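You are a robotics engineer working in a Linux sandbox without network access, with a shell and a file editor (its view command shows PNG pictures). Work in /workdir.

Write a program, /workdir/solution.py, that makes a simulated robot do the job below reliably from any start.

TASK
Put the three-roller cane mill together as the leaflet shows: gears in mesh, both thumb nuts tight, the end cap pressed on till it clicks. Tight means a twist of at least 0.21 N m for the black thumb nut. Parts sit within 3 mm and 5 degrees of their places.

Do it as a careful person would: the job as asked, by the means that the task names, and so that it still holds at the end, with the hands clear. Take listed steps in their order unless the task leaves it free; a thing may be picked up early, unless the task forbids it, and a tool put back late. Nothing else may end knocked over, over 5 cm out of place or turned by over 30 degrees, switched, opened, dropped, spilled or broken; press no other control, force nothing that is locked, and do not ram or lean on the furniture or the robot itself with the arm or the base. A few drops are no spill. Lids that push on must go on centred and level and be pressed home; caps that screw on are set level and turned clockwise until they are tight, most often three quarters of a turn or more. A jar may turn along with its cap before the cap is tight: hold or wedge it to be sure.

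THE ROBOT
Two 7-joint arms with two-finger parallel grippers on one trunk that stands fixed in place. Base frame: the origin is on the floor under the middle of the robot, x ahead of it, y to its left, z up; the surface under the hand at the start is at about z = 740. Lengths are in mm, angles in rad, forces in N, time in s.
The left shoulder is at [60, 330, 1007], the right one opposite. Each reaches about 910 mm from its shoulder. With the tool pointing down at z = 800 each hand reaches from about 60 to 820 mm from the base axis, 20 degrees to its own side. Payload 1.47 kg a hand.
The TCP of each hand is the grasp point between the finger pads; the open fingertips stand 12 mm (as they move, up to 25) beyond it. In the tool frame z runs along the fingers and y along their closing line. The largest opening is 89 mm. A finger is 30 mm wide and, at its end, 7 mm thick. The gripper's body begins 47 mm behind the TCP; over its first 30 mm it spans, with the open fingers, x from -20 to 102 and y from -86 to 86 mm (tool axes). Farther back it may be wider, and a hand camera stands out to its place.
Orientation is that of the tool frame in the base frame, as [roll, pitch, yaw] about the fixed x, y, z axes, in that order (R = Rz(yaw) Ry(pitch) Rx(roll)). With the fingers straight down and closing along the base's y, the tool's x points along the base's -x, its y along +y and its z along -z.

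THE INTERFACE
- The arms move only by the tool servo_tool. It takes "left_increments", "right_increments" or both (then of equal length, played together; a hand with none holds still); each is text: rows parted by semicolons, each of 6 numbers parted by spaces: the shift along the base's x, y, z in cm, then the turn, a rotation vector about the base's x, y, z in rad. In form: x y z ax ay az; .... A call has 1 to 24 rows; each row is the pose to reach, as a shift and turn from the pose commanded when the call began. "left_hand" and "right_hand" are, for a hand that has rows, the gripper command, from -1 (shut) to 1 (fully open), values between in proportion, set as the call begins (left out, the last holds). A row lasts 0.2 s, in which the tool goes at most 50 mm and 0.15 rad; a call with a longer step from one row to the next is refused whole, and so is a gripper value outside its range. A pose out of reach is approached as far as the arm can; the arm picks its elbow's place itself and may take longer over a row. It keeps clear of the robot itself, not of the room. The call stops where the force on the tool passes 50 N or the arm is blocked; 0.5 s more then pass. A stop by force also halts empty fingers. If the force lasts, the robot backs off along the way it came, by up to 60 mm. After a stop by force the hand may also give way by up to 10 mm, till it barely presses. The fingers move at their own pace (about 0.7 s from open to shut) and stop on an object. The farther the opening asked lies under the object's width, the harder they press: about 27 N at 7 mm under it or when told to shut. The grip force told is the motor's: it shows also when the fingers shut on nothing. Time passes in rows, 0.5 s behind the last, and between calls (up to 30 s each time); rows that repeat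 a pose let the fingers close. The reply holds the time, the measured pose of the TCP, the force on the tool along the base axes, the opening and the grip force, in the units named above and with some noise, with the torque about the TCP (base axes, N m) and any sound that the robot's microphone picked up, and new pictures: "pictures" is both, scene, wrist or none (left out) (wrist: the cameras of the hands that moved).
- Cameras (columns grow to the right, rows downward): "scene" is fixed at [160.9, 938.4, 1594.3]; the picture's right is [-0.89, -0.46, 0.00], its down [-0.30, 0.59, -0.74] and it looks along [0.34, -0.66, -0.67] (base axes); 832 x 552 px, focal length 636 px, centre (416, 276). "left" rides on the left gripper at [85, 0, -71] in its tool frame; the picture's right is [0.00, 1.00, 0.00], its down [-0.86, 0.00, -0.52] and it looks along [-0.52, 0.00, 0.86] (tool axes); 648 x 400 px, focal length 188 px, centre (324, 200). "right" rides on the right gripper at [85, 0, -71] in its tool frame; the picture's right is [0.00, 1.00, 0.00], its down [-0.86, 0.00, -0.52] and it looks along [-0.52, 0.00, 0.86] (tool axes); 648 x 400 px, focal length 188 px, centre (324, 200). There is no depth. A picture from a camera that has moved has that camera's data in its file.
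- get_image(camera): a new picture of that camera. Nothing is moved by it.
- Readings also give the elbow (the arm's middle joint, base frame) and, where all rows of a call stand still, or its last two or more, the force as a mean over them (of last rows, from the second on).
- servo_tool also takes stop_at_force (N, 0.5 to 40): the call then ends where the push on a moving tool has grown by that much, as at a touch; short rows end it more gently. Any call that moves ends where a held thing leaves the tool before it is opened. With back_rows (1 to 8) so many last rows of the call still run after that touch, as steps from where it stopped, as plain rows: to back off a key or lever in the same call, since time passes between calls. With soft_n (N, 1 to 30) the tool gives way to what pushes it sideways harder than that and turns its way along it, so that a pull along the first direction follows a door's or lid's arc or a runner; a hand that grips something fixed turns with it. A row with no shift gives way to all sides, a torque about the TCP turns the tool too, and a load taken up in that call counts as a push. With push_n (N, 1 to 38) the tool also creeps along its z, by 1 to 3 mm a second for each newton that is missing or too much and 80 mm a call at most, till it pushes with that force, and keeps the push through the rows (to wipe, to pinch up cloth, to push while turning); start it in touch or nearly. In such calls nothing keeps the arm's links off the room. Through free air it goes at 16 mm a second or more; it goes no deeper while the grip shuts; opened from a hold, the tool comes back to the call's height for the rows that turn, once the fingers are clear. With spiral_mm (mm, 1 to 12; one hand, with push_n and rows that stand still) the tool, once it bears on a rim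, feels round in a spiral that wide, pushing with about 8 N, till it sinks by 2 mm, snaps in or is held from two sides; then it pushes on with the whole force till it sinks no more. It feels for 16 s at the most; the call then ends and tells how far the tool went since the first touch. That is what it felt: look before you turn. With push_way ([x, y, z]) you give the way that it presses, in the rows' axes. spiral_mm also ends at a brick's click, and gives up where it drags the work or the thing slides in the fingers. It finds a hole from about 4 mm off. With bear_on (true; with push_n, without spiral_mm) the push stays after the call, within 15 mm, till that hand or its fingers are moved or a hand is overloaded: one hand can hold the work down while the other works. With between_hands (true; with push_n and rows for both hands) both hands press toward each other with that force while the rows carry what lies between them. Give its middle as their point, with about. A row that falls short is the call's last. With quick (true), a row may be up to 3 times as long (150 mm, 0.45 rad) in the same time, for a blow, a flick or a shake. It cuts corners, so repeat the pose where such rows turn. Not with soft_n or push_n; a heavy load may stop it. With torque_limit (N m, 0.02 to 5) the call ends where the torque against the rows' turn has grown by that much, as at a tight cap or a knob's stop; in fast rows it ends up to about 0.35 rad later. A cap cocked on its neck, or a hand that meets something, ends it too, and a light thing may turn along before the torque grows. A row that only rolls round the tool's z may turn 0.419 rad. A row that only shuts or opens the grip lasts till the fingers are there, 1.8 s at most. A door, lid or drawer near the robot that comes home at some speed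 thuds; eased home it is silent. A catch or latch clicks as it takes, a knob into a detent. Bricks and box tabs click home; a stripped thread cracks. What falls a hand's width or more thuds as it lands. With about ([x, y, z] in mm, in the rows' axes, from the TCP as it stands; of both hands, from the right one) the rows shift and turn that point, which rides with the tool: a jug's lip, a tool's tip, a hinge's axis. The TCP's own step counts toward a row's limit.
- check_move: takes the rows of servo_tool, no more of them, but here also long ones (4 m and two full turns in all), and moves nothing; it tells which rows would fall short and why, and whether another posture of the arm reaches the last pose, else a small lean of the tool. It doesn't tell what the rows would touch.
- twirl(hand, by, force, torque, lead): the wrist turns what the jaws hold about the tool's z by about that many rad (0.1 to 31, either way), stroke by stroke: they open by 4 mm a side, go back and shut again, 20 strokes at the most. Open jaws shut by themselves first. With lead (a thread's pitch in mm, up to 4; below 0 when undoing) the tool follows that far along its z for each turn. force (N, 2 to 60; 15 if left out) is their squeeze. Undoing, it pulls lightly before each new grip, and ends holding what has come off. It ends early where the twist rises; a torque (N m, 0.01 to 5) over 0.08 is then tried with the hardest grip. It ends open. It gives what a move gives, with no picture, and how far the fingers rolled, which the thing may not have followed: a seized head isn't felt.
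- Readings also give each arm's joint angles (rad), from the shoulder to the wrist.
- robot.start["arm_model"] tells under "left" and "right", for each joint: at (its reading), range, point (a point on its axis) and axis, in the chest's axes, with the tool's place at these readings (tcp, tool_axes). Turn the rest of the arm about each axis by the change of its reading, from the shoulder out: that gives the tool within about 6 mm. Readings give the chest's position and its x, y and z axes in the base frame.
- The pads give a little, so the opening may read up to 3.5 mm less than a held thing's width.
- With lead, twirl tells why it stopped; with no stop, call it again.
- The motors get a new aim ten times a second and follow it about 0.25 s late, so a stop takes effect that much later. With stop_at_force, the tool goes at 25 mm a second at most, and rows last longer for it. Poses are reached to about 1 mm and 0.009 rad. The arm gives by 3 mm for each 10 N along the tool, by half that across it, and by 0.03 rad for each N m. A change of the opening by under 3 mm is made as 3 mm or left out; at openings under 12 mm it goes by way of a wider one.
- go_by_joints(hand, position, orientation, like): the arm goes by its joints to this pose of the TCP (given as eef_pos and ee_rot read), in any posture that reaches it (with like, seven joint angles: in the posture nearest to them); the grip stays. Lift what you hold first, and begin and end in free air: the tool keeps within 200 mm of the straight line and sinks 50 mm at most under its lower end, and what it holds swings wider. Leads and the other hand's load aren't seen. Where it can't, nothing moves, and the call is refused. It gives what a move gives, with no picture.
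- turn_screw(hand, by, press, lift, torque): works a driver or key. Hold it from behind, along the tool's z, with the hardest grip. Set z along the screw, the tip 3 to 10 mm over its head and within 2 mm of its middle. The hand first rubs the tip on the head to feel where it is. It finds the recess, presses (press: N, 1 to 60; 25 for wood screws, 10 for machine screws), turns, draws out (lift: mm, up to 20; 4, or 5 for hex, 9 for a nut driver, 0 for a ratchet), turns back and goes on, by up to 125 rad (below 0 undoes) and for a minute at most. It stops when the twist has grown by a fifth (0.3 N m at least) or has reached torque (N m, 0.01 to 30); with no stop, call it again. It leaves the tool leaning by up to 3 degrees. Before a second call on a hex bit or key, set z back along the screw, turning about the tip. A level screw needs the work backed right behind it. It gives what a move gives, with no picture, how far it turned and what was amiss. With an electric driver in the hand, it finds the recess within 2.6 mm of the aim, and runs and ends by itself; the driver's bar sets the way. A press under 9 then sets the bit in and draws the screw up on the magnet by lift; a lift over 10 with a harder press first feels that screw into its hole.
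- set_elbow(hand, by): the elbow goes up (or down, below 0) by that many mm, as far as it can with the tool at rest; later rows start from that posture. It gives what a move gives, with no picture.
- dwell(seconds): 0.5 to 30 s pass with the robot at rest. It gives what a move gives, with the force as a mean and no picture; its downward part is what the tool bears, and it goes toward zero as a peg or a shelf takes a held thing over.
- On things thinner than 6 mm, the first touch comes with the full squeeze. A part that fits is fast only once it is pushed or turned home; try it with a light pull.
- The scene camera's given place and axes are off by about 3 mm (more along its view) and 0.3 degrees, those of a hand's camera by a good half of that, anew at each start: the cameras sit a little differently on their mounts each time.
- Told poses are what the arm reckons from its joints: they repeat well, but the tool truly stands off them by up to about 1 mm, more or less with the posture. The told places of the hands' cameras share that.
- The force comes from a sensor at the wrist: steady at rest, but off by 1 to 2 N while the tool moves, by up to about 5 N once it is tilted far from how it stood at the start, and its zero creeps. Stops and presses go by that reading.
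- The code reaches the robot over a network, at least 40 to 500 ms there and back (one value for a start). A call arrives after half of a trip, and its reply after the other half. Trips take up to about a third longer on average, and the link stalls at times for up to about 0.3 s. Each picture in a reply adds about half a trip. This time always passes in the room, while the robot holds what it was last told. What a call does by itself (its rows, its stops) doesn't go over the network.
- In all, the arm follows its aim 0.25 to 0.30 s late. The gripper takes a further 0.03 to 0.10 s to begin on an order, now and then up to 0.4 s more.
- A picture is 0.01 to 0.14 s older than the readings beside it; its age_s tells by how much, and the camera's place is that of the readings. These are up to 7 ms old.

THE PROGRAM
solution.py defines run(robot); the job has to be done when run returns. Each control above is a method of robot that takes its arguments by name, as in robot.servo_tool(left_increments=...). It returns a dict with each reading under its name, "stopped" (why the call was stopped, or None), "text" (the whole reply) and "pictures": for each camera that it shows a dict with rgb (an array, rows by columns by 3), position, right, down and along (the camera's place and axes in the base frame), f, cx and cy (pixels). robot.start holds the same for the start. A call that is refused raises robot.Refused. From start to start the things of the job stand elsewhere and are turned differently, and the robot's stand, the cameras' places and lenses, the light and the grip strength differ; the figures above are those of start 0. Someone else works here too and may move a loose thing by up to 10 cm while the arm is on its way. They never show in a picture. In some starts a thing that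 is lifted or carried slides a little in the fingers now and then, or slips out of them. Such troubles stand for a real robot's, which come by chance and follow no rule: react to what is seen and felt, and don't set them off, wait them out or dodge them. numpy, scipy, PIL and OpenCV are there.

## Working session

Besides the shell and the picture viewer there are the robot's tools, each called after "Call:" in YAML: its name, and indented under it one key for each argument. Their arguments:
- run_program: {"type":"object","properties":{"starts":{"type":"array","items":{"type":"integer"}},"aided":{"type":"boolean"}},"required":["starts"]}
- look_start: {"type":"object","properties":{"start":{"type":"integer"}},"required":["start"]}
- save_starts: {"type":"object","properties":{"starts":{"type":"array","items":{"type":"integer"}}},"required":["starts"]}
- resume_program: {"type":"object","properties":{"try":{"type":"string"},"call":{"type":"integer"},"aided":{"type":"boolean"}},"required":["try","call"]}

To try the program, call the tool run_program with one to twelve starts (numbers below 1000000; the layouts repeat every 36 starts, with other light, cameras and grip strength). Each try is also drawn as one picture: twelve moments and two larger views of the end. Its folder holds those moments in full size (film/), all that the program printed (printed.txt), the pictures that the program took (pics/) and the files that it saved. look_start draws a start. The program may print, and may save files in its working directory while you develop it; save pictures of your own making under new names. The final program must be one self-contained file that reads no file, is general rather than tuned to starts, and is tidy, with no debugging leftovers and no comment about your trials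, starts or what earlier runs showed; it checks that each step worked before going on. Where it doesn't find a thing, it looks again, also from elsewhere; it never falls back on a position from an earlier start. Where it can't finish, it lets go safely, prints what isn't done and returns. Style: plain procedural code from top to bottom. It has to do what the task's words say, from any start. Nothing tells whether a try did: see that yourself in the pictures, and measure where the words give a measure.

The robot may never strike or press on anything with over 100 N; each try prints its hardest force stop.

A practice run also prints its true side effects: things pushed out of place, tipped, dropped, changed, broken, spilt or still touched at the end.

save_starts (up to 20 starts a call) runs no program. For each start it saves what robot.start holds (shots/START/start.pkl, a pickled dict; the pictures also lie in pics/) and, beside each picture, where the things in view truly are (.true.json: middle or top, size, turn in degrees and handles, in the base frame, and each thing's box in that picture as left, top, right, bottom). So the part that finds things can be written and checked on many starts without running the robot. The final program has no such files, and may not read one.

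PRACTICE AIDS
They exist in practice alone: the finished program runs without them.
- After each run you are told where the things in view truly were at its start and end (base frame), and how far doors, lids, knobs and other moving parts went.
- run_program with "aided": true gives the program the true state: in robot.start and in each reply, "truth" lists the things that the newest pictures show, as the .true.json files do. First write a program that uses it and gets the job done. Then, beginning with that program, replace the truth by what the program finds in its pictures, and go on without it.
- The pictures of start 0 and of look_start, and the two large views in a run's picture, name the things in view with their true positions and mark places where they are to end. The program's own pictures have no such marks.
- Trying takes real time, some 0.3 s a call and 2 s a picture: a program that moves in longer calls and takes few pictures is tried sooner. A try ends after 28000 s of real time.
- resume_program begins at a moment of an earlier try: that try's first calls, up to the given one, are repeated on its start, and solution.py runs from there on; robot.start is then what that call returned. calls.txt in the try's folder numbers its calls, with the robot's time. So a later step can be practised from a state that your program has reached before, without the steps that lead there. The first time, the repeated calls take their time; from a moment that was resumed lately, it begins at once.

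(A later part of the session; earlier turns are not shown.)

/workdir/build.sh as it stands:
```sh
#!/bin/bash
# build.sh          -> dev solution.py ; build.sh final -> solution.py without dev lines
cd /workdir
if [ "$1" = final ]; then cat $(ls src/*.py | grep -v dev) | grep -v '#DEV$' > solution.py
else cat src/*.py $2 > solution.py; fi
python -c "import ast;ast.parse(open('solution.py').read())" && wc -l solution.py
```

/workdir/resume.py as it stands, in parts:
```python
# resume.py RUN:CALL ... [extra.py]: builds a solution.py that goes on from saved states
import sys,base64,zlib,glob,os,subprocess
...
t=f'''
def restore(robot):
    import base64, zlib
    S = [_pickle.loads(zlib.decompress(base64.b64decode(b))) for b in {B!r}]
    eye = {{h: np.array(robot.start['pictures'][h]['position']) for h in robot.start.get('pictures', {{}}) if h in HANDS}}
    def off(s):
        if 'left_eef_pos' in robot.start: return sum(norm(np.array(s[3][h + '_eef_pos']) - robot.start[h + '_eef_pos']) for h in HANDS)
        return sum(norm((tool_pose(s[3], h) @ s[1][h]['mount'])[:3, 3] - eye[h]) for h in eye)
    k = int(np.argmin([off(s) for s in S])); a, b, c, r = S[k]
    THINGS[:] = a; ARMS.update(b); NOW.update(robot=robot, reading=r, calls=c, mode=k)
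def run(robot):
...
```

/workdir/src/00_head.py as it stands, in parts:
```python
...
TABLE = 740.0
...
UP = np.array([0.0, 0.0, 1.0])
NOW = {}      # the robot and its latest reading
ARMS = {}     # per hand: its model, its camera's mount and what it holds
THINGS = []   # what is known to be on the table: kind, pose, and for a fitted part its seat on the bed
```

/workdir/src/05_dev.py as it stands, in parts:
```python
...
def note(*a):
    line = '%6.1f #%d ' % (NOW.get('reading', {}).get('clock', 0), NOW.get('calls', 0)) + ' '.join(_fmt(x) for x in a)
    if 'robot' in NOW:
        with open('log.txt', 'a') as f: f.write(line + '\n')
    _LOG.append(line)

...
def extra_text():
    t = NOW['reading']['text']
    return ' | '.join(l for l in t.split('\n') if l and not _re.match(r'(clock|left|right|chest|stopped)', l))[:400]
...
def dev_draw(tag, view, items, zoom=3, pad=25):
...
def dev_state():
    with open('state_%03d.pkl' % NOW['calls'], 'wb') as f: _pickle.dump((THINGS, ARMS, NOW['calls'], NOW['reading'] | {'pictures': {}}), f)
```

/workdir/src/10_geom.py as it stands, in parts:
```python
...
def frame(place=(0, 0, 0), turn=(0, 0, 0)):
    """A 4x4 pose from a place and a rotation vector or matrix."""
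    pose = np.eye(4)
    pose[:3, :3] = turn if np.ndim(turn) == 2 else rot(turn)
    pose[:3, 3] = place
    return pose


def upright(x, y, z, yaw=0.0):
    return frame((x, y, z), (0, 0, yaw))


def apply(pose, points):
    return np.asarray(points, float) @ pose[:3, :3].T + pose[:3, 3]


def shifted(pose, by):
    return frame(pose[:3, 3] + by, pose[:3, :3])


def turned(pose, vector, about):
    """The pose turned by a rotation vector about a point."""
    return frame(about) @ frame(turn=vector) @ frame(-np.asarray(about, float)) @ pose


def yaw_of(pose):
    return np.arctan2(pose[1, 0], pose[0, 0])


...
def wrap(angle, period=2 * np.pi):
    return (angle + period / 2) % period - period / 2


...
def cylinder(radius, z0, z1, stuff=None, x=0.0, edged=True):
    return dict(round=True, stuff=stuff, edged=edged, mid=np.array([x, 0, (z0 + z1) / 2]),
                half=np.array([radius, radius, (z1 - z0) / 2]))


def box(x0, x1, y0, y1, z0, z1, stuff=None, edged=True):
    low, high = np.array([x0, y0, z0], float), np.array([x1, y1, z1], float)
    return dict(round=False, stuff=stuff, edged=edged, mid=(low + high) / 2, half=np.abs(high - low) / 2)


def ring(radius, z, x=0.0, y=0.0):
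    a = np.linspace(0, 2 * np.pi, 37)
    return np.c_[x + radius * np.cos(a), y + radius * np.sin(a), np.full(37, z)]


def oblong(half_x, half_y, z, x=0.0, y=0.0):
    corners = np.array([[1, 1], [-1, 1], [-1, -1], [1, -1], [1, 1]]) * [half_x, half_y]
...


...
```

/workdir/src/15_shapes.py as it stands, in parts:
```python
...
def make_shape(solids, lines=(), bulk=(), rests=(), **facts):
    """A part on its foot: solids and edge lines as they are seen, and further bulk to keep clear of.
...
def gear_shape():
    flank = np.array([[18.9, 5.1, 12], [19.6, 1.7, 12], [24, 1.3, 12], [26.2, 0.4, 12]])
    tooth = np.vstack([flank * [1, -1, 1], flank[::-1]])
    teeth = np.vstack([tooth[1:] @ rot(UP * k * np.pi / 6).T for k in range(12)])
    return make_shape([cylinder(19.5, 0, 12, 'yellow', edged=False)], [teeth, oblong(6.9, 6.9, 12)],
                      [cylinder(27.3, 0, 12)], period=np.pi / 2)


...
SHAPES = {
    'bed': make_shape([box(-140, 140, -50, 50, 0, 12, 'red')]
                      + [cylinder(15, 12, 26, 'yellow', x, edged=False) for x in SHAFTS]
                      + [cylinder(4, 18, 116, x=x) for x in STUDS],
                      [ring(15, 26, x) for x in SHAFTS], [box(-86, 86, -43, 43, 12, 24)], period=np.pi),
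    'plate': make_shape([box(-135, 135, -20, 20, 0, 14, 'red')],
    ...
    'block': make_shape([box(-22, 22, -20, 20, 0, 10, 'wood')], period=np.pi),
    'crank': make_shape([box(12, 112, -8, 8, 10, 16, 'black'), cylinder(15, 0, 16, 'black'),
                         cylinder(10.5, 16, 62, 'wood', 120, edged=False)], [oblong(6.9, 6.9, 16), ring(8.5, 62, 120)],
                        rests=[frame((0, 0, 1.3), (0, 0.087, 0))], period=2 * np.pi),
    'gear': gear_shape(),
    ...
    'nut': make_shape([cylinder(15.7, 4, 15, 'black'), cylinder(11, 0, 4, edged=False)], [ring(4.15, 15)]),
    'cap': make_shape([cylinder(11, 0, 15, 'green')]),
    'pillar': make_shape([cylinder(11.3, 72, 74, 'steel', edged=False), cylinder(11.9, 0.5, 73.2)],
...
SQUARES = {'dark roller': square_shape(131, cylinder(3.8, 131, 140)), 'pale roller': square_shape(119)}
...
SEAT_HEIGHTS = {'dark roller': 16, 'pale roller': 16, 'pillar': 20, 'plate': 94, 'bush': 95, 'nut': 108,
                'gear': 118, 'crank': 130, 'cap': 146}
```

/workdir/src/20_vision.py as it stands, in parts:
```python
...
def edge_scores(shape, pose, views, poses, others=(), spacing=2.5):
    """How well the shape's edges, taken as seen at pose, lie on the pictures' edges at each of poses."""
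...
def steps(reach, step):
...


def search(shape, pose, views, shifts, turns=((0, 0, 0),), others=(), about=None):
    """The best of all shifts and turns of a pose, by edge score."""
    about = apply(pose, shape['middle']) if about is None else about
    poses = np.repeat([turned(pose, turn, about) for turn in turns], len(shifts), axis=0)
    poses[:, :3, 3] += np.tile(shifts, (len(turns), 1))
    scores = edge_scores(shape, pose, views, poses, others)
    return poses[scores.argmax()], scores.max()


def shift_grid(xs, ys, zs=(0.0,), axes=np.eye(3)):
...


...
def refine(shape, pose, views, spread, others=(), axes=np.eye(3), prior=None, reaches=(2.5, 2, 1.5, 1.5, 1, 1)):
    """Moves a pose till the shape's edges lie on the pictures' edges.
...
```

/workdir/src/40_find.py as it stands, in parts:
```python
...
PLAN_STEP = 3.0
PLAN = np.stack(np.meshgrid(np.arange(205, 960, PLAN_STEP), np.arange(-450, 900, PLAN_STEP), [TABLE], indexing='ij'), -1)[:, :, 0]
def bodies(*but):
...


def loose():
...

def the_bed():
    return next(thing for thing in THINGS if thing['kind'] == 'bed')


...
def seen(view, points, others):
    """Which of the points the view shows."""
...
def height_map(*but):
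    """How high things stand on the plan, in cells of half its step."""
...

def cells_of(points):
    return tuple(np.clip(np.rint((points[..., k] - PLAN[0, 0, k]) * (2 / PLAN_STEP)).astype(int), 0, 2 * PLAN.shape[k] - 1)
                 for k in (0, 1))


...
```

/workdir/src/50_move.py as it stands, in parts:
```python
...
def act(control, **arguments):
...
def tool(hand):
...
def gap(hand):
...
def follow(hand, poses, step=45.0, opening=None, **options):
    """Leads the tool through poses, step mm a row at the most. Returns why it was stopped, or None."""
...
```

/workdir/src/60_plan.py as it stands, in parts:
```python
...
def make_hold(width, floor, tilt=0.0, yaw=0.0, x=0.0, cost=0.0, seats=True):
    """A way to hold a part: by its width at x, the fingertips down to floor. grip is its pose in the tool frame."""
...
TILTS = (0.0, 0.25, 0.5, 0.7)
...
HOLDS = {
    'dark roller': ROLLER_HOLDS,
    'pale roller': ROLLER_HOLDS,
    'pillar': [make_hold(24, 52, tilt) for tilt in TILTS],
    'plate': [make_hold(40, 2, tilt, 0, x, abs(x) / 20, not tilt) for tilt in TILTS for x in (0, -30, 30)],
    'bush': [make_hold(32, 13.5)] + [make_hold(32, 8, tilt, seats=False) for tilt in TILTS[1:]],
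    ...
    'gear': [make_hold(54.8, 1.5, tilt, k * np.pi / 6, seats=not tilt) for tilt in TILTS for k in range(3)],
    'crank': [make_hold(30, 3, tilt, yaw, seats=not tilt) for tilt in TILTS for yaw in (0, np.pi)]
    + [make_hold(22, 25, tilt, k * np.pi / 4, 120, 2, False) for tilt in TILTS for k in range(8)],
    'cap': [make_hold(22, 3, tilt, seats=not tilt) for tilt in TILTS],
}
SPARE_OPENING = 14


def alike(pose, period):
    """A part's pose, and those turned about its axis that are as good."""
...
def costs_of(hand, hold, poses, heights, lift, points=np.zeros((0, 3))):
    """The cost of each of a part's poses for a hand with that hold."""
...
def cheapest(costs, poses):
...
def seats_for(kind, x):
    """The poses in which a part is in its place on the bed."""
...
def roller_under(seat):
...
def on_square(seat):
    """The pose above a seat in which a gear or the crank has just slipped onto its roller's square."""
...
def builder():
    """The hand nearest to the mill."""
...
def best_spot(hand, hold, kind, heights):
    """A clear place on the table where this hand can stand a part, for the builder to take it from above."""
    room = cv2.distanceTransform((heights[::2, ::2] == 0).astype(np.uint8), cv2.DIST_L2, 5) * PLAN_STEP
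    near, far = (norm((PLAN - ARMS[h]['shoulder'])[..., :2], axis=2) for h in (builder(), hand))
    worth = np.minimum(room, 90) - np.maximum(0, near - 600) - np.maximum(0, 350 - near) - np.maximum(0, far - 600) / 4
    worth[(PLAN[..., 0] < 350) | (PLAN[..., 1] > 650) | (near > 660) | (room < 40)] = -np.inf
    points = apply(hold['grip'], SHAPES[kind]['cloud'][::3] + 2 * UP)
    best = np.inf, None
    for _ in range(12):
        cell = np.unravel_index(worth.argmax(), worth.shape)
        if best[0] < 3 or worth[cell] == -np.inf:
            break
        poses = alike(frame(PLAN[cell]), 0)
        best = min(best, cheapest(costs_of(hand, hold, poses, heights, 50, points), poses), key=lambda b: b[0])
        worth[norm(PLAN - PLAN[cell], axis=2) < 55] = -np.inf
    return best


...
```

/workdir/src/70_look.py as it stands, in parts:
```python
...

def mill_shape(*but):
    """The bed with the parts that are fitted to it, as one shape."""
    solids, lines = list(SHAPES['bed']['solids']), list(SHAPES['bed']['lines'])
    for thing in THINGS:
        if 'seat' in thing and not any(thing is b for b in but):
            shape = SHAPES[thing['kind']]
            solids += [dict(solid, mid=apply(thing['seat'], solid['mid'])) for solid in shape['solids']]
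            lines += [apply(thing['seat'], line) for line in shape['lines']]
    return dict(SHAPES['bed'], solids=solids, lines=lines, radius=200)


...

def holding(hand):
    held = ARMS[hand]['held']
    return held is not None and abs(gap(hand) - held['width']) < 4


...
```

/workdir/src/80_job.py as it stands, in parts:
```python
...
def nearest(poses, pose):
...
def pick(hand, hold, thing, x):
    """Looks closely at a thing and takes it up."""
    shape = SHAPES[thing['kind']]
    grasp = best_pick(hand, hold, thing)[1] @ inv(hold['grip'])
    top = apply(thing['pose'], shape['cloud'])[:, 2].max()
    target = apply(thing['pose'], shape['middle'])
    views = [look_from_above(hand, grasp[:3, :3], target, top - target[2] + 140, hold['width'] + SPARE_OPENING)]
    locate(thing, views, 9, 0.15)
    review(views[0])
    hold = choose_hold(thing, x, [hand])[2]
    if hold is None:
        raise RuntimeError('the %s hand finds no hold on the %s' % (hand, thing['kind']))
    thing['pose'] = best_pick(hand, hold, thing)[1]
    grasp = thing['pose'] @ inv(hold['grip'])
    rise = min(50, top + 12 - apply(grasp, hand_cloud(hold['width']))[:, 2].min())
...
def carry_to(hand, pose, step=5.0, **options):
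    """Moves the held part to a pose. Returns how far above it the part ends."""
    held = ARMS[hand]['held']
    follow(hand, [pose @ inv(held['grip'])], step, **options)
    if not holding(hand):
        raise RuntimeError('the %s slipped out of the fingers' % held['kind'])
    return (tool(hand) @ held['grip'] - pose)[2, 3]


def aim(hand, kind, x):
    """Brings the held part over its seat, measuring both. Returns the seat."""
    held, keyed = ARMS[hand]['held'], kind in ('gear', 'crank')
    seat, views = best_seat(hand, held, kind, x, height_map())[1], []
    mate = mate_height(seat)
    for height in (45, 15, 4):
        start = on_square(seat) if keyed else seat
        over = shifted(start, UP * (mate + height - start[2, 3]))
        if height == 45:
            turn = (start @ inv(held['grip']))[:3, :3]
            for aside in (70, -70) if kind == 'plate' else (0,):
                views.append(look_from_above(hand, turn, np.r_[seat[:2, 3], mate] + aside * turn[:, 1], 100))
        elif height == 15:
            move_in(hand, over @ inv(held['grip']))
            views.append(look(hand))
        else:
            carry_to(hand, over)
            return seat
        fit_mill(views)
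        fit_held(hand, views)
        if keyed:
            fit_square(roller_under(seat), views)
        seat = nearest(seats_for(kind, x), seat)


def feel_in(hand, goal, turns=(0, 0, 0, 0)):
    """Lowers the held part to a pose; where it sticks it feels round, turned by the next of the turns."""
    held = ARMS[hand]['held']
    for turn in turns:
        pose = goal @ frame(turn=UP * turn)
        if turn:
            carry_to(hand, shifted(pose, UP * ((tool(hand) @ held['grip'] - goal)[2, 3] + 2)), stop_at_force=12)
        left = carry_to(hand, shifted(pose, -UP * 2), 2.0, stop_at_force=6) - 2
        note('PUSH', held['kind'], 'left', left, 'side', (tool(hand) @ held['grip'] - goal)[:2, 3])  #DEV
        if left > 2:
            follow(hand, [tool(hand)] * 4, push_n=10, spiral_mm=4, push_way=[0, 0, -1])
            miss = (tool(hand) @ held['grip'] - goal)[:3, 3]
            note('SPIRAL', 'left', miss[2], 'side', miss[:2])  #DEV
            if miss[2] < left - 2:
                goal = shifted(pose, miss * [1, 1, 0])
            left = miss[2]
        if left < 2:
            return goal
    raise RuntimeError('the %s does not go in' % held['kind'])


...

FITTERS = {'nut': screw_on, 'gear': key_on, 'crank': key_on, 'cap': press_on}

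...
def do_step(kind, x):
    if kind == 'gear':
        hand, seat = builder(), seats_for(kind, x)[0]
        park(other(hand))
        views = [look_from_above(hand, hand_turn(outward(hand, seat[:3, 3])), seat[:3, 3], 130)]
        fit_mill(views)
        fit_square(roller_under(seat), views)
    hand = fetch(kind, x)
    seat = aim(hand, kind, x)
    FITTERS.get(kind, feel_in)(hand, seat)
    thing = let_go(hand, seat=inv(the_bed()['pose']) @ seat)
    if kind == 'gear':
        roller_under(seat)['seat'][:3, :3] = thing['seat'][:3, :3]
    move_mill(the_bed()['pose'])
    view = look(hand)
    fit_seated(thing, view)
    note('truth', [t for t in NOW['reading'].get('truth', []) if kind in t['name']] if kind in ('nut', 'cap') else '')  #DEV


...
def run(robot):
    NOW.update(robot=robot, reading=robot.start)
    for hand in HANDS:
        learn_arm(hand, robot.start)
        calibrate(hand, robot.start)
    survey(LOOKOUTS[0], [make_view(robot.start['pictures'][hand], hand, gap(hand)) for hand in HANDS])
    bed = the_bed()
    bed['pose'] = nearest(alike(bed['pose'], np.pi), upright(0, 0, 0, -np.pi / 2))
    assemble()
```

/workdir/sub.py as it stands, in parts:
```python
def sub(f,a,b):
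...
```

View /workdir/v/m.png

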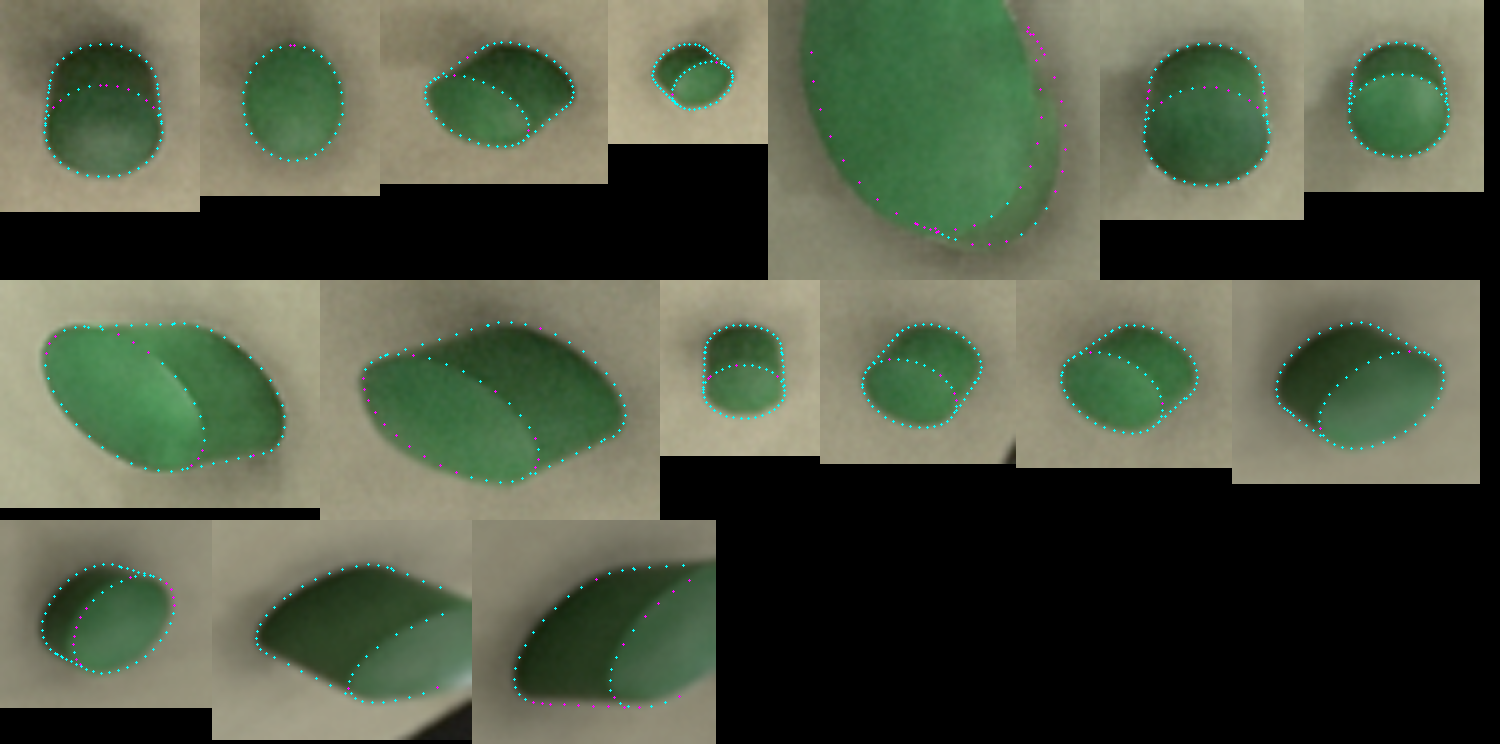

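```bash
cd /workdir && cat > /tmp/e.py <<'E'
from sub import sub
sub('15', """    'crank': make_shape([box(12, 112, -8, 8, 10, 16, 'black'), cylinder(15, 0, 16, 'black'),
                         cylinder(10.5, 16, 62, 'wood', 120, edged=False)], [oblong(6.9, 6.9, 16), ring(8.5, 62, 120)],
                        rests=[frame((0, 0, 1.3), (0, 0.087, 0))], period=2 * np.pi),""",
"""    'crank': make_shape([box(12, 112, -7.8, 7.8, 10.5, 17.5, 'black'), cylinder(14.9, 0, 17.9, 'black'),
                         cylinder(9, 18, 61.7, 'wood', 118, edged=False), cylinder(12, 32, 52, x=118, edged=False)],
                        [oblong(6.6, 6.6, 17.9), ring(9.05, 61.7, 118)], [box(112, 128, -8, 8, 10, 18)],
                        rests=[frame((0, 0, 1.3), (0, 0.087, 0))], period=2 * np.pi),""")
sub('15', "'cap': make_shape([cylinder(11, 0, 15, 'green')]),", "'cap': make_shape([cylinder(10.85, 0, 13.6, 'green')], bulk=[cylinder(7, 13, 16)]),")
sub('15', "'gear': 118, 'crank': 130, 'cap': 146}", "'gear': 117, 'crank': 129, 'cap': 148}")
sub('15', "return make_shape([cylinder(19.5, 0, 12, 'yellow', edged=False)], [teeth, oblong(6.9, 6.9, 12)],\n                      [cylinder(27.3, 0, 12)], period=np.pi / 2)",
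 "return make_shape([cylinder(19.5, 0, 12, 'yellow', edged=False), cylinder(26, 0, 11.5, edged=False)],\n                      [teeth, oblong(6.9, 6.9, 12)], [cylinder(27.3, 0, 12)], period=np.pi / 2)")
sub('60', """    'crank': [make_hold(30, 3, tilt, yaw, seats=not tilt) for tilt in TILTS for yaw in (0, np.pi)]
    + [make_hold(22, 25, tilt, k * np.pi / 4, 120, 2, False) for tilt in TILTS for k in range(8)],""",
"""    'crank': [make_hold(16, 5, tilt, np.pi, 31, seats=not tilt) for tilt in TILTS]
    + [make_hold(16, 6, tilt, yaw, 45, 2, False) for tilt in TILTS for yaw in (0, np.pi)],""")
sub('60', """    if kind == 'gear':
        costs = np.maximum(costs, costs_of(hand, hold, [on_square(seat) for seat in seats], heights, 25))
""", """    if kind in ('gear', 'nut'):
        turned_seats = [on_square(seat) if kind == 'gear' else seat @ frame(turn=-UP * FIRST_TURN) for seat in seats]
        costs = np.maximum(costs, costs_of(hand, hold, turned_seats, heights, 25))
""")
sub('60', "SPARE_OPENING = 14\n", "SPARE_OPENING = 14\nFIRST_TURN = 1.5   # how far a nut is turned onto its thread before it is first let go\n")
sub('60', """    room = cv2.distanceTransform((heights[::2, ::2] == 0).astype(np.uint8), cv2.DIST_L2, 5) * PLAN_STEP
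""", """    shape = SHAPES[kind]
    room, inside = (cv2.distanceTransform(np.uint8(free), cv2.DIST_L2, 5) * PLAN_STEP
                    for free in (heights[::2, ::2] == 0, NOW['table']))
""")
sub('60', """    worth[(PLAN[..., 0] < 350) | (PLAN[..., 1] > 650) | (near > 660) | (room < 40)] = -np.inf
    points = apply(hold['grip'], SHAPES[kind]['cloud'][::3] + 2 * UP)
""", """    worth[(inside < min(shape['radius'], 80) + 10) | (near > 660) | (room < 40)] = -np.inf
    rest = frame(-shape['middle'] * [1, 1, 0]) @ shape['rests'][kind == 'crank']
    points = apply(hold['grip'], shape['cloud'][::3] + 2 * UP)
""")
sub('60', """        poses = alike(frame(PLAN[cell]), 0)
        best = min(best, cheapest(costs_of(hand, hold, poses, heights, 50, points), poses), key=lambda b: b[0])
""", """        poses = [pose @ rest for pose in alike(frame(PLAN[cell]), 0)]
        costs = costs_of(hand, hold, poses, heights, 50, points)
        if shape['period'] > 2:
            costs += costs_of(builder(), HOLDS[kind][0], poses, heights, 50)
        best = min(best, cheapest(costs, poses), key=lambda b: b[0])
""")
sub('40', "def cells_of(points):", '''def table_extent():
    """The part of the plan that lies between the things, and so is surely table top."""
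    cells = np.argwhere(height_map()[::2, ::2] > 0)[:, ::-1]
    return cv2.fillConvexPoly(np.zeros(PLAN.shape[:2], np.uint8), cv2.convexHull(cells.astype(np.int32)), 1)


def cells_of(points):''')
s=open('src/70_look.py').read()
a=s.index('def mill_shape'); b=s.index('def holding')
s=s[:a]+'''def mill_shape():
    """The bed with the parts that are fitted to it, as one shape; those that turn only hide things."""
    solids, lines = list(SHAPES['bed']['solids']), list(SHAPES['bed']['lines'])
    for thing in fitted():
        shape, firm = SHAPES[thing['kind']], thing['kind'] not in ('gear', 'crank')
        solids += [dict(solid, mid=apply(thing['seat'], solid['mid']), edged=solid['edged'] and firm) for solid in shape['solids']]
        lines += [apply(thing['seat'], line) for line in shape['lines'] if firm]
    return dict(SHAPES['bed'], solids=solids, lines=lines, radius=200)


def move_mill(pose):
    the_bed()['pose'] = pose
    for thing in fitted():
        thing['pose'] = pose @ thing['seat']


def fit_mill(views):
    """Measures where the mill stands; it is sought farther afield only if it isn't plainly where it was."""
    shape, others = mill_shape(), [(SHAPES[thing['kind']], thing['pose']) for thing in loose()]
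    before, best = the_bed()['pose'], (0.25, None)
    for reach, step, swing in ((4.5, 1.5, 0.016), (18, 2, 0.1), (108, 4, 0.25)):
        pose, _ = search(shape, shifted(before, UP * (TABLE - before[2, 3])), views[-2:],
                         shift_grid(steps(reach, step), steps(reach, step)), np.outer(steps(swing, step / 110), UP),
                         others, spacing=1.5 * step)
        pose, share = refine(shape, pose, views, [3, 3, 0.3, 0, 0, 0.02], others)
        best = max(best, (edge_scores(shape, pose, views, [pose], others)[0], pose), key=lambda b: b[0])
        note('mill', pose, 'moved', (pose - before)[:3, 3], 'share', share, 'edges', edge_scores(shape, pose, views, [pose], others)[0])  #DEV
        [dev_draw('mill', view, [(shape, pose)]) for view in views[-1:]]  #DEV
        if best[0] > 0.36:
            break
    if best[1] is None:
        raise RuntimeError('the mill does not look as it should')
    move_mill(best[1])


def fit_square(roller, views):
    """Measures how a fitted roller's square is turned. Returns how far it stands off its place."""
    shape, others = SQUARES[roller['kind']], bodies(roller)
    views = [view for view in views if seen(view, apply(roller['pose'], shape['lines'][0]), others).all()]
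    if not views:
        return np.zeros(3)
    pose, _ = search(shape, roller['pose'], views, shift_grid(steps(2, 0.5), steps(2, 0.5)),
                     np.outer(steps(np.pi / 4, 0.05), UP), others, spacing=1.5)
    pose, share = refine(shape, pose, views, [0.5, 0.5, 0.2, 0, 0, 0.05], others, reaches=(1, 1))
    note('square', roller['kind'], roller['seat'][0, 3], np.degrees(wrap(yaw_of(pose), np.pi / 2)), (pose - roller['pose'])[:3, 3], share, edge_scores(shape, pose, views, [pose], others))  #DEV
    dev_draw('square %d' % roller['seat'][0, 3], views[-1], [(shape, pose)], 4, 10)  #DEV
    roller['seat'] = upright(*roller['seat'][:3, 3], yaw_of(pose) - yaw_of(the_bed()['pose']))
    roller['pose'] = the_bed()['pose'] @ roller['seat']
    return (pose - roller['pose'])[:3, 3] * [1, 1, 0]


'''+s[b:]
open('src/70_look.py','w').write(s)
sub('40', "def the_bed():", "def fitted():\n    return [thing for thing in THINGS if 'seat' in thing]\n\n\ndef the_bed():")
sub('20', "others=(), about=None):", "others=(), about=None, spacing=2.5):")
sub('20', "scores = edge_scores(shape, pose, views, poses, others)\n", "scores = edge_scores(shape, pose, views, poses, others, spacing)\n")
sub('80', "    target = apply(thing['pose'], shape['middle'])\n", "    target = np.r_[grasp[:2, 3] if thing['kind'] == 'crank' else apply(thing['pose'], shape['middle'])[:2], top]\n")
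sub('80', "target, top - target[2] + 140,", "target, 140,")
sub('80', """        if keyed:
            fit_square(roller_under(seat), views)
        seat = nearest(seats_for(kind, x), seat)
""", """        seat = nearest(seats_for(kind, x), seat)
        if keyed or kind == 'cap':
            seat = shifted(seat, fit_square(roller_under(seat), views))
""")
s=open('src/80_job.py').read()
a=s.index('def feel_in'); b=s.index('FITTERS =')
s=s[:a]+'''def miss(hand, pose):
    """How far the held part is from a pose."""
    return (tool(hand) @ ARMS[hand]['held']['grip'] - pose)[:3, 3]


def push(hand, force, rows=4, **options):
    follow(hand, [tool(hand)] * rows, push_n=force, push_way=[0, 0, -1], **options)


def feel_in(hand, goal, turns=(0, 0, 0)):
    """Lowers the held part to a pose; where it sticks it feels round, turned by the next of the turns."""
    for turn in turns:
        pose = goal @ frame(turn=UP * turn)
        if turn:
            carry_to(hand, shifted(pose, UP * (miss(hand, goal)[2] + 2)), stop_at_force=12)
        carry_to(hand, shifted(pose, -UP * 3), 2.0, stop_at_force=5)
        stuck = miss(hand, goal)[2]
        note('PUSH', ARMS[hand]['held']['kind'], miss(hand, goal))  #DEV
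        if stuck > 3:
            push(hand, 9, spiral_mm=4)
            note('SPIRAL', miss(hand, goal))  #DEV
            if miss(hand, goal)[2] < stuck - 2:
                goal = shifted(pose, miss(hand, goal) * [1, 1, 0])
        if miss(hand, goal)[2] < 3:
            return goal
    raise RuntimeError('the %s does not go in' % ARMS[hand]['held']['kind'])


def key_on(hand, seat):
    """Slips a gear or the crank onto its square, turns it to where it belongs and lowers it.

    It is turned a little too far and back, which leaves the square in the middle of its play.
    """
    start = on_square(seat)
    at = feel_in(hand, start, (0, 0.12, -0.12, 0.25, -0.25, 0.45, -0.45, 0.7))
    seat = shifted(seat, (at - start)[:3, 3])
    above = shifted(seat, UP * min(miss(hand, seat)[2] + 3, (start - seat)[2, 3]))
    beyond = np.clip(wrap(yaw_of(seat) - yaw_of(at)), -0.06, 0.06)
    for pose in (above @ frame(turn=UP * beyond), above):
        carry_to(hand, pose, torque_limit=0.5)
    feel_in(hand, seat, (0, 0.1, -0.1, 0.2, -0.2))


def holds_fast(hand):
    """Whether the held part withstands a light pull."""
    before = tool(hand)
    follow(hand, [shifted(before, UP * 12)], 1.0, stop_at_force=10)
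    note('PULL', (tool(hand) - before)[:3, 3], NOW['reading'][hand + '_force'])  #DEV
    return (tool(hand) - before)[2, 3] < 3


def press_on(hand, seat):
    """Presses the cap onto its pin till it clicks."""
    for force in (16, 24, 32):
        carry_to(hand, seat, 1.5, stop_at_force=4)
        note('CAP touch', miss(hand, seat))  #DEV
        if miss(hand, seat)[2] > 4.5:
            push(hand, 9, spiral_mm=4)
            note('CAP spiral', miss(hand, seat))  #DEV
        clicked = 'heard' in NOW['reading']
        if miss(hand, seat)[2] < 4.5:
            seat = shifted(seat, miss(hand, seat) * [1, 1, 0])
            push(hand, force, 10)
            note('CAP push', miss(hand, seat))  #DEV
            clicked = clicked or 'heard' in NOW['reading']
        push(hand, 4)
        if holds_fast(hand):
            return
    raise RuntimeError('the cap does not click on')


def screw_on(hand, seat):
    """Starts a thumb nut on its stud, which shows by a pull, and turns it tight."""
    axes = tool(hand)[:3, :3] * [[1], [1], [0]]
    for offset in ((0, 0), (-1.7, 0), (1.7, 0), (0, 1.7), (0, -1.7), (-3.4, 0), (3.4, 0)):
        aimed = shifted(seat, axes[:, :2] @ offset)
        carry_to(hand, shifted(aimed, UP * 12))
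        carry_to(hand, aimed, 1.0, stop_at_force=4)
        start, axis = tool(hand), seat[:3, 3] + miss(hand, seat)
        note('NUT touch', miss(hand, seat))  #DEV
        follow(hand, [turned(start, -UP * a, axis) for a in np.linspace(0.1, FIRST_TURN, 15)], push_n=5, torque_limit=0.3)
        note('NUT turned', miss(hand, seat), NOW['reading'][hand + '_force'])  #DEV
        if holds_fast(hand):
            break
    else:
        raise RuntimeError('the nut does not take its thread')
    push(hand, 2)
    for _ in range(5):
        act('twirl', hand=hand, by=25, force=15, torque=0.3, lead=1.1)
        note('TWIRL', tool(hand), miss(hand, seat), gap(hand), NOW['reading']['stopped'], extra_text())  #DEV
        if NOW['reading']['stopped']:
            break


'''+s[b:]
s=s.replace('''    """Moves the held part to a pose. Returns how far above it the part ends."""''','''    """Moves the held part to a pose."""''').replace("    return (tool(hand) @ held['grip'] - pose)[2, 3]\n","")
s=s.replace("    bed = the_bed()\n","    NOW['table'], bed = table_extent(), the_bed()\n")
s=s.replace("    note('truth', [t for t in NOW['reading'].get('truth', []) if kind in t['name']] if kind in ('nut', 'cap') else '')  #DEV\n","")
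open('src/80_job.py','w').write(s)
sub('05', "_pickle.dump((THINGS, ARMS, NOW['calls'], NOW['reading'] | {'pictures': {}}), f)", "_pickle.dump((THINGS, ARMS, NOW['calls'], NOW['reading'] | {'pictures': {}}, {k: v for k, v in NOW.items() if k not in ('robot', 'reading', 'calls', 'upto')}), f)")
r=open('resume.py').read()
r=r.replace("a, b, c, r = S[k]","a, b, c, r = S[k][:4]").replace("calls=c, mode=k)","calls=c, mode=k); NOW['table'] = table_extent(); NOW.update(S[k][4] if len(S[k]) > 4 else {{}})\n    for t in fitted(): t['seat'][2, 3] = SEAT_HEIGHTS[t['kind']]")
open('resume.py','w').write(r)
E
cat sub.py; PYTHONPATH=. python /tmp/e.py && python resume.py 011_start3:292 011_start0:310 011_start5:325 011_start7:332
```

```text
def sub(f,a,b):
    import glob
    f=glob.glob(f'/workdir/src/{f}*')[0]
    s=open(f).read(); assert s.count(a)==1,(f,a,s.count(a)); open(f,'w').write(s.replace(a,b))
1512 solution.py
```

Call:
resume_program:
  try: "011_start3"
  call: 292
  aided: true

```text
start 3: the program ran to its end; ended at 837 s after 43 calls; force stops 0; side effects: none; picture: runs/013_start3/film.png
truly, at the start (base frame, mm): red mill bed middle [532.0, 103.0, 798.0], turned -89.0 degrees; pale short roller middle [521.0, 308.0, 799.0], turned 11.0 degrees; brass bush middle [378.0, 458.0, 751.0], turned 116.0 degrees; yellow gear middle [662.0, 69.0, 746.0], turned -54.0 degrees; dark long roller middle [478.0, 380.0, 810.0], turned -175.0 degrees; brass bush middle [524.0, 486.0, 751.0], turned -116.0 degrees; yellow gear middle [555.0, -115.0, 746.0], turned 41.0 degrees; pale short roller middle [748.0, 526.0, 799.0], turned -80.0 degrees; brass bush middle [684.0, 331.0, 751.0], turned 84.0 degrees; yellow gear middle [685.0, -333.0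, 746.0], turned -110.0 degrees; aluminium pillar middle [682.0, 275.0, 777.0], turned 108.0 degrees; aluminium pillar middle [651.0, 216.0, 777.0], turned 158.0 degrees; red bridge plate middle [413.0, 115.0, 747.0], turned -88.0 degrees; mill crank middle [417.0, -73.0, 767.0], turned 175.0 degrees; black thumb nut middle [326.0, 109.0, 747.0], turned -175.0 degrees; black thumb nut middle [537.0, -192.0, 747.0], turned 49.0 degrees
truly, at the end (base frame, mm): red mill bed middle [532.0, 103.0, 798.0], turned -89.0 degrees; pale short roller middle [530.0, 151.0, 815.0], turned 13.0 degrees; yellow gear middle [532.0, 54.0, 863.0], turned -75.0 degrees; dark long roller middle [532.0, 102.0, 827.0], turned -179.0 degrees; yellow gear middle [530.0, 151.0, 863.0], turned 16.0 degrees; pale short roller middle [533.0, 55.0, 816.0], turned -165.0 degrees; brass bush middle [532.0, 54.0, 846.0], turned 118.0 degrees; yellow gear middle [533.0, 101.0, 863.0], turned 1.0 degrees; aluminium pillar middle [534.0, -15.0, 797.0], turned 80.0 degrees; red bridge plate middle [532.0, 102.0, 841.0], turned -89.0 degrees; mill crank middle [534.0, 42.0, 897.0], turned -89.0 degrees; black thumb nut middle [529.0, 221.0, 855.0], turned -142.0 degrees; black thumb nut middle [534.0, -15.0, 855.0], turned -90.0 degrees; green end cap middle [533.0, 101.0, 897.0], turned -83.0 degrees; wooden roller holder middle [610.0, 400.0, 749.0], turned -90.0 degrees
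```

Call:
resume_program:
  try: "011_start7"
  call: 332
  aided: true

```text
start 7: the program ran to its end; ended at 1223 s after 56 calls; force stops 0; side effects: none; picture: runs/014_start7/film.png
truly, at the start (base frame, mm): red mill bed middle [531.0, 297.0, 798.0], turned -96.0 degrees; pale short roller middle [496.0, 523.0, 799.0], turned -11.0 degrees; brass bush middle [397.0, 631.0, 751.0], turned 0.0 degrees; yellow gear middle [695.0, 67.0, 746.0], turned 44.0 degrees; dark long roller middle [574.0, 805.0, 810.0], turned 98.0 degrees; brass bush middle [517.0, 652.0, 751.0], turned -100.0 degrees; yellow gear middle [548.0, 17.0, 746.0], turned 49.0 degrees; pale short roller middle [693.0, 302.0, 799.0], turned 72.0 degrees; brass bush middle [678.0, 505.0, 751.0], turned -68.0 degrees; yellow gear middle [675.0, 181.0, 746.0], turned 90.0 degrees; aluminium pillar middle [321.0, 371.0, 777.0], turned 90.0 degrees; aluminium pillar middle [379.0, 575.0, 777.0], turned 168.0 degrees; red bridge plate middle [379.0, 292.0, 747.0], turned -92.0 degrees; mill crank middle [413.0, 60.0, 767.0], turned -14.0 degrees; black thumb nut middle [649.0, 419.0, 747.0], turned -157.0 degrees; black thumb nut middle [587.0, -107.0, 747.0], turned -103.0 degrees
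truly, at the end (base frame, mm): red mill bed middle [530.0, 297.0, 798.0], turned -95.0 degrees; pale short roller middle [526.0, 250.0, 816.0], turned -77.0 degrees; brass bush middle [530.0, 297.0, 846.0], turned -64.0 degrees; yellow gear middle [530.0, 297.0, 863.0], turned 84.0 degrees; dark long roller middle [530.0, 297.0, 827.0], turned 85.0 degrees; yellow gear middle [526.0, 250.0, 863.0], turned 11.0 degrees; pale short roller middle [534.0, 345.0, 815.0], turned 12.0 degrees; brass bush middle [527.0, 250.0, 846.0], turned -135.0 degrees; yellow gear middle [534.0, 345.0, 863.0], turned 11.0 degrees; aluminium pillar middle [520.0, 180.0, 797.0], turned 55.0 degrees; aluminium pillar middle [541.0, 415.0, 797.0], turned 162.0 degrees; red bridge plate middle [531.0, 298.0, 841.0], turned -95.0 degrees; mill crank middle [525.0, 238.0, 897.0], turned -95.0 degrees; black thumb nut middle [519.0, 180.0, 855.0], turned 113.0 degrees; black thumb nut middle [541.0, 415.0, 855.0], turned -52.0 degrees; green end cap middle [530.0, 297.0, 897.0], turned -53.0 degrees
```

```bash
cd /workdir && ./lg 013_start3 '.' 175 | grep -v ' err .*op [34]' ; ./lg 014_start7 'view|held|mill|square|PUSH|SPIRAL|CAP|PULL|SEATED|heard|TROUBLE|STEP' 175
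```

```text
 732.0 #292 STEP crank 0 cost 3.75 left 0.00 <478.9 -79.3 745.5|0.0 6.3 175.5>
 738.0 #293 R 23 <350.0 -529.9 1066.6|179.8 0.2 -34.7> err [-0.1,0.0,-0.4] F [0.3,0.0,0.2] op 68.40 0.00  
 743.0 #295 view 1 crank <477.1 -80.4 743.0|0.0 5.6 175.4> [-1.77,-1.08,-2.56] like 0.67 0.66
 746.3 #297 view 2 crank <477.1 -80.6 741.9|0.0 4.8 175.3> [0.05,-0.2,-1.07] like 0.48 0.36
 751.2 #299 L 2 <444.0 -78.2 768.9|179.8 -4.8 -5.0> err [0.08,-0.37,0.57] F [0.5,-0.6,1.5] op 16.00 23.70  
 752.4 #300 L 3 <444.0 -76.8 780.0|180.0 -5.0 -5.0> err [0.0,1.4,-0.9] F [0.4,0.5,-2.3] op 16.00 22.80  
 757.4 #301 L 20 <535.5 17.3 924.7|180.0 0.2 91.2> err [0.31,-0.72,0.56] F [0.0,0.5,-2.1] op 16.00 23.60  
 757.4 #302 mill <532.2 101.6 739.7|-0.0 0.0 -88.7> moved [-0.18,-1.2,0.29] share 0.86 edges 0.64
 757.4 #302 held crank change [-0.17,-0.04,-0.64] [-0.13,0.65,0.18] share 0.75 edges [0.63]
 757.4 #302 square dark roller -0.00 0.69 [1.13,0.13,-0.02] 0.45 [0.31]
 760.5 #303 L 7 <533.5 71.6 939.0|179.8 0.3 90.5> err [-0.15,0.23,-0.85] F [0.4,0.9,-2.1] op 16.00 23.40  
 760.5 #304 mill <532.3 101.7 739.7|-0.0 0.0 -88.8> moved [0.09,0.11,-0.04] share 0.85 edges 0.63
 760.5 #304 held crank change [-0.02,-0.01,0.03] [-0.17,-0.01,-0.01] share 0.74 edges [0.62]
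 760.5 #304 square dark roller -0.00 -0.45 [0.18,-0.87,-0.04] 0.53 [0.34]
 762.7 #305 L 3 <532.0 70.1 929.8|-180.0 0.7 89.4> err [-0.27,-0.41,0.93] F [0.2,0.5,-2.0] op 16.00 23.00  
 765.4 #306 L 13 <532.3 71.5 914.4|-180.0 0.7 89.5> err [0.03,0.99,10.27] F [-0.1,0.8,-2.1] op 16.00 23.30 TOUCH10
 765.4 #306 PUSH crank [0.02,0.97,7.25]
 783.6 #307 L 4 <528.9 70.3 896.9|179.1 1.1 89.2> err [-3.4,-1.2,-17.5] F [5.8,-2.6,3.4] op 16.00 23.30  the left tool went since the first touch: [-3.7,-0.5,-2.3]
 783.6 #307 SPIRAL [-2.76,-0.44,-10.46]
 784.4 #308 L 1 <530.9 70.9 897.0|-179.8 1.1 92.5> err [-0.32,0.8,-2.67] F [6.3,-2.1,-0.5] op 16.00 23.00  
 785.2 #309 L 1 <530.0 70.6 897.2|-179.8 0.6 91.1> err [-0.36,0.53,-2.47] F [7.3,-2.0,-3.8] op 16.00 23.80  
 786.3 #310 L 2 <530.1 70.5 897.1|-179.7 0.4 91.2> err [-0.26,0.43,1.97] F [4.8,-0.5,-0.2] op 16.00 23.50  
 786.3 #310 PUSH crank [-0.45,0.55,-0.9]
 789.1 #313 SEATED crank [-0.94,-0.16,3.35] 0.51 share 0.27 edges [0.4] colour 0.47
 789.1 #313 STEP cap 0 cost 1.02 right 0.00 <649.8 -123.9 740.5|0.0 -0.0 -0.0>
 797.5 #316 view 1 cap <650.6 -122.6 740.5|0.0 -0.0 -0.0> [0.85,1.29,0.06] like 0.86 1.00
 800.3 #318 view 2 cap <650.6 -122.8 740.4|-0.0 -0.0 -0.0> [-0.0,-0.21,-0.17] like 0.84 1.00
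 803.9 #320 R 2 <650.9 -123.0 767.5|179.8 0.3 0.0> err [0.27,-0.2,0.02] F [-0.1,0.0,0.4] op 21.60 22.70  
 805.1 #321 R 3 <650.9 -122.9 779.2|179.8 0.3 0.0> err [0.0,0.1,-0.3] F [-0.1,-0.1,0.0] op 21.60 22.00  
 809.5 #322 R 17 <460.2 57.8 925.6|180.0 0.3 30.9> err [-0.05,-0.04,-0.12] F [-0.2,-0.3,0.2] op 21.60 22.40  
 809.5 #323 mill <533.1 103.8 739.3|-0.0 0.0 -88.7> moved [0.79,2.09,-0.42] share 0.71 edges 0.61
 809.5 #323 held cap change [-1.39,-0.09,0.02] [0.01,0.01,-0.0] share 0.72 edges [0.5]
 812.0 #324 R 6 <534.9 104.1 937.8|179.8 0.2 31.5> err [0.4,-0.56,-0.03] F [-0.1,-0.1,0.4] op 21.60 22.30  
 812.0 #325 mill <532.9 103.3 739.8|-0.0 0.0 -88.7> moved [-0.16,-0.45,0.52] share 0.57 edges 0.53
 812.0 #325 held cap change [-0.03,-0.04,0.03] [0.0,0.01,0.0] share 0.70 edges [0.47]
 814.3 #326 R 3 <533.7 104.7 926.9|179.8 0.3 31.5> err [-0.69,0.51,0.04] F [-0.1,-0.1,0.2] op 21.60 22.20  
 816.0 #327 R 8 <534.8 104.5 924.3|179.8 0.2 31.5> err [0.41,0.31,9.34] F [0.2,0.0,0.6] op 21.60 22.10 TOUCH6
 816.0 #327 CAP touch [0.44,0.33,9.33]
 821.2 #328 R 4 <534.5 101.4 916.4|-180.0 -0.2 31.2> err [-0.3,-3.1,-7.9] F [0.0,-0.6,1.5] op 21.60 22.20 stopped in row 4 (right hand): it sank and bears again,or is held fro
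 821.2 #328 CAP spiral [0.26,-2.56,1.42]
 823.8 #329 R 10 <534.6 102.8 915.0|-179.8 -0.7 31.3> err [0.1,1.4,-1.4] F [-4.1,-2.6,16.0] op 21.60 22.10  heard: snap
 823.8 #329 CAP push [0.24,1.58,0.01]
 825.2 #330 R 4 <534.5 102.6 915.0|-179.8 -0.5 31.3> err [-0.1,-0.2,0.0] F [0.4,0.8,3.9] op 21.60 21.70  
 828.2 #331 R 13 <534.8 101.2 915.9|-179.6 0.0 31.2> err [0.3,-1.4,-11.1] F [-0.8,-0.5,-4.1] op 21.60 22.10 TOUCH12
 828.2 #331 PULL [0.3,-1.4,0.9] [-0.8,-0.5,-4.1]
 831.5 #334 SEATED cap [-0.04,0.09,-2.2] -0.00 share 0.24 edges [0.16] colour 0.96
1098.7 #332 STEP crank 0 cost 10.30 right 0.00 <355.9 75.5 742.9|0.0 4.6 -13.2>
1112.8 #336 view 1 crank <355.2 74.2 741.2|-0.0 4.3 -14.4> [-0.73,-1.25,-1.71] like 0.69 0.72
1116.0 #338 view 2 crank <355.1 74.2 741.1|0.0 4.7 -14.4> [-0.13,-0.01,-0.09] like 0.69 0.70
1132.5 #344 held crank change [-0.32,0.05,-0.71] [0.05,0.69,0.24] share 0.73 edges [0.63]
1140.8 #348 STEP crank 0 cost 3.41 left 0.00 <566.7 40.8 740.8|0.2 5.1 149.9>
1151.2 #351 view 1 crank <568.9 43.0 740.8|0.2 4.6 150.1> [2.2,2.2,-0.01] like 0.58 0.55
1154.1 #353 view 2 crank <568.9 42.8 740.9|0.2 4.8 150.1> [-0.02,-0.13,0.07] like 0.46 0.38
1166.6 #358 mill <529.8 298.1 739.6|-0.0 0.0 -95.1> moved [-2.36,0.45,0.23] share 0.63 edges 0.50
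1166.6 #358 held crank change [-1.43,-0.1,0.57] [-0.0,-0.52,-0.03] share 0.57 edges [0.56]
1166.6 #358 square dark roller 0.00 -7.09 [1.61,0.46,-0.0] 0.43 [0.33]
1169.7 #360 mill <529.9 297.9 739.3|-0.0 0.0 -95.2> moved [0.09,-0.18,-0.26] share 0.64 edges 0.56
1169.7 #360 held crank change [-0.01,-0.06,0.03] [0.03,0.05,-0.03] share 0.55 edges [0.55]
1169.7 #360 square dark roller 0.00 -9.94 [1.02,0.59,0.0] 0.34 [0.31]
1175.3 #362 PUSH crank [-0.25,-0.4,-2.81]
1179.9 #365 PUSH crank [0.19,-0.19,-0.05]
1182.6 #368 SEATED crank [0.34,-0.08,-2.64] -0.25 share 0.40 edges [0.43] colour 0.50
1182.6 #368 STEP cap 0 cost 0.03 left 0.00 <344.0 -54.8 739.9|0.0 0.0 -0.0>
1188.4 #370 view 1 cap <343.5 -54.4 740.0|0.0 0.0 -0.0> [-0.54,0.43,0.18] like 0.82 1.00
1191.1 #372 view 2 cap <343.5 -54.4 740.3|-0.0 0.0 60.0> [0.0,-0.08,0.21] like 0.80 1.00
1201.7 #377 mill <529.9 297.5 739.5|-0.0 0.0 -95.0> moved [-0.0,-0.43,0.13] share 0.58 edges 0.57
1201.7 #377 held cap change [-2.05,0.0,0.01] [0.01,-0.05,-0.0] share 0.79 edges [0.54]
1204.3 #379 mill <530.1 297.3 739.3|-0.0 0.0 -95.1> moved [0.18,-0.15,-0.14] share 0.57 edges 0.55
1204.3 #379 held cap change [0.01,-0.0,0.02] [0.02,-0.04,-0.0] share 0.65 edges [0.4]
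1209.2 #381 CAP touch [0.54,-0.16,2.02]
1212.0 #382 L 10 <531.5 298.7 915.6|179.6 0.0 99.9> err [1.2,0.0,-1.3] F [-3.4,0.5,16.1] op 21.60 27.60  heard: snap
1212.0 #382 CAP push [1.35,0.08,0.71]
1216.2 #384 PULL [-1.6,-0.2,0.9] [0.7,-0.4,-3.5]
1218.9 #387 SEATED cap [-0.11,0.07,0.48] -0.00 share 0.44 edges [0.48] colour 1.00
```

```bash
cd /workdir && cat > /tmp/e.py <<'E'
from sub import sub
sub('70', "seen(view, apply(roller['pose'], shape['lines'][0]), others).all()]", "seen(view, apply(roller['pose'], ring(4, shape['top'])), others).all()]")
s=open('src/80_job.py').read()
a=s.index('def feel_in'); b=s.index('def key_on')
s=s[:a]+'''def feel_in(hand, goal, turns=(0, 0, 0)):
    """Lowers the held part to a pose. Where it sticks it is pushed, then feels round, then takes the next turn."""
    for turn in turns:
        pose = goal @ frame(turn=UP * turn)
        if turn:
            carry_to(hand, shifted(pose, UP * (miss(hand, pose)[2] + 4)), stop_at_force=12)
        carry_to(hand, shifted(pose, -UP * 3), 2.0, stop_at_force=5)
        note('LOWER', ARMS[hand]['held']['kind'], miss(hand, pose))  #DEV
        for options in ({}, dict(spiral_mm=4)):
            stuck = miss(hand, pose)[2]
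            if stuck > 3:
                push(hand, 9, **options)
                note('SPIRAL' if options else 'PUSH', miss(hand, pose))  #DEV
                if 3 < miss(hand, pose)[2] < stuck - 1.5:
                    pose = shifted(pose, miss(hand, pose) * [1, 1, 0])
                    carry_to(hand, shifted(pose, -UP * 3), 2.0, stop_at_force=5)
        if miss(hand, pose)[2] < 3:
            return shifted(pose, miss(hand, pose) * [1, 1, 0])
    raise RuntimeError('the %s does not go in' % ARMS[hand]['held']['kind'])


'''+s[b:]
open('src/80_job.py','w').write(s)
E
PYTHONPATH=. python /tmp/e.py && ./build.sh
```

```text
1500 solution.py
```

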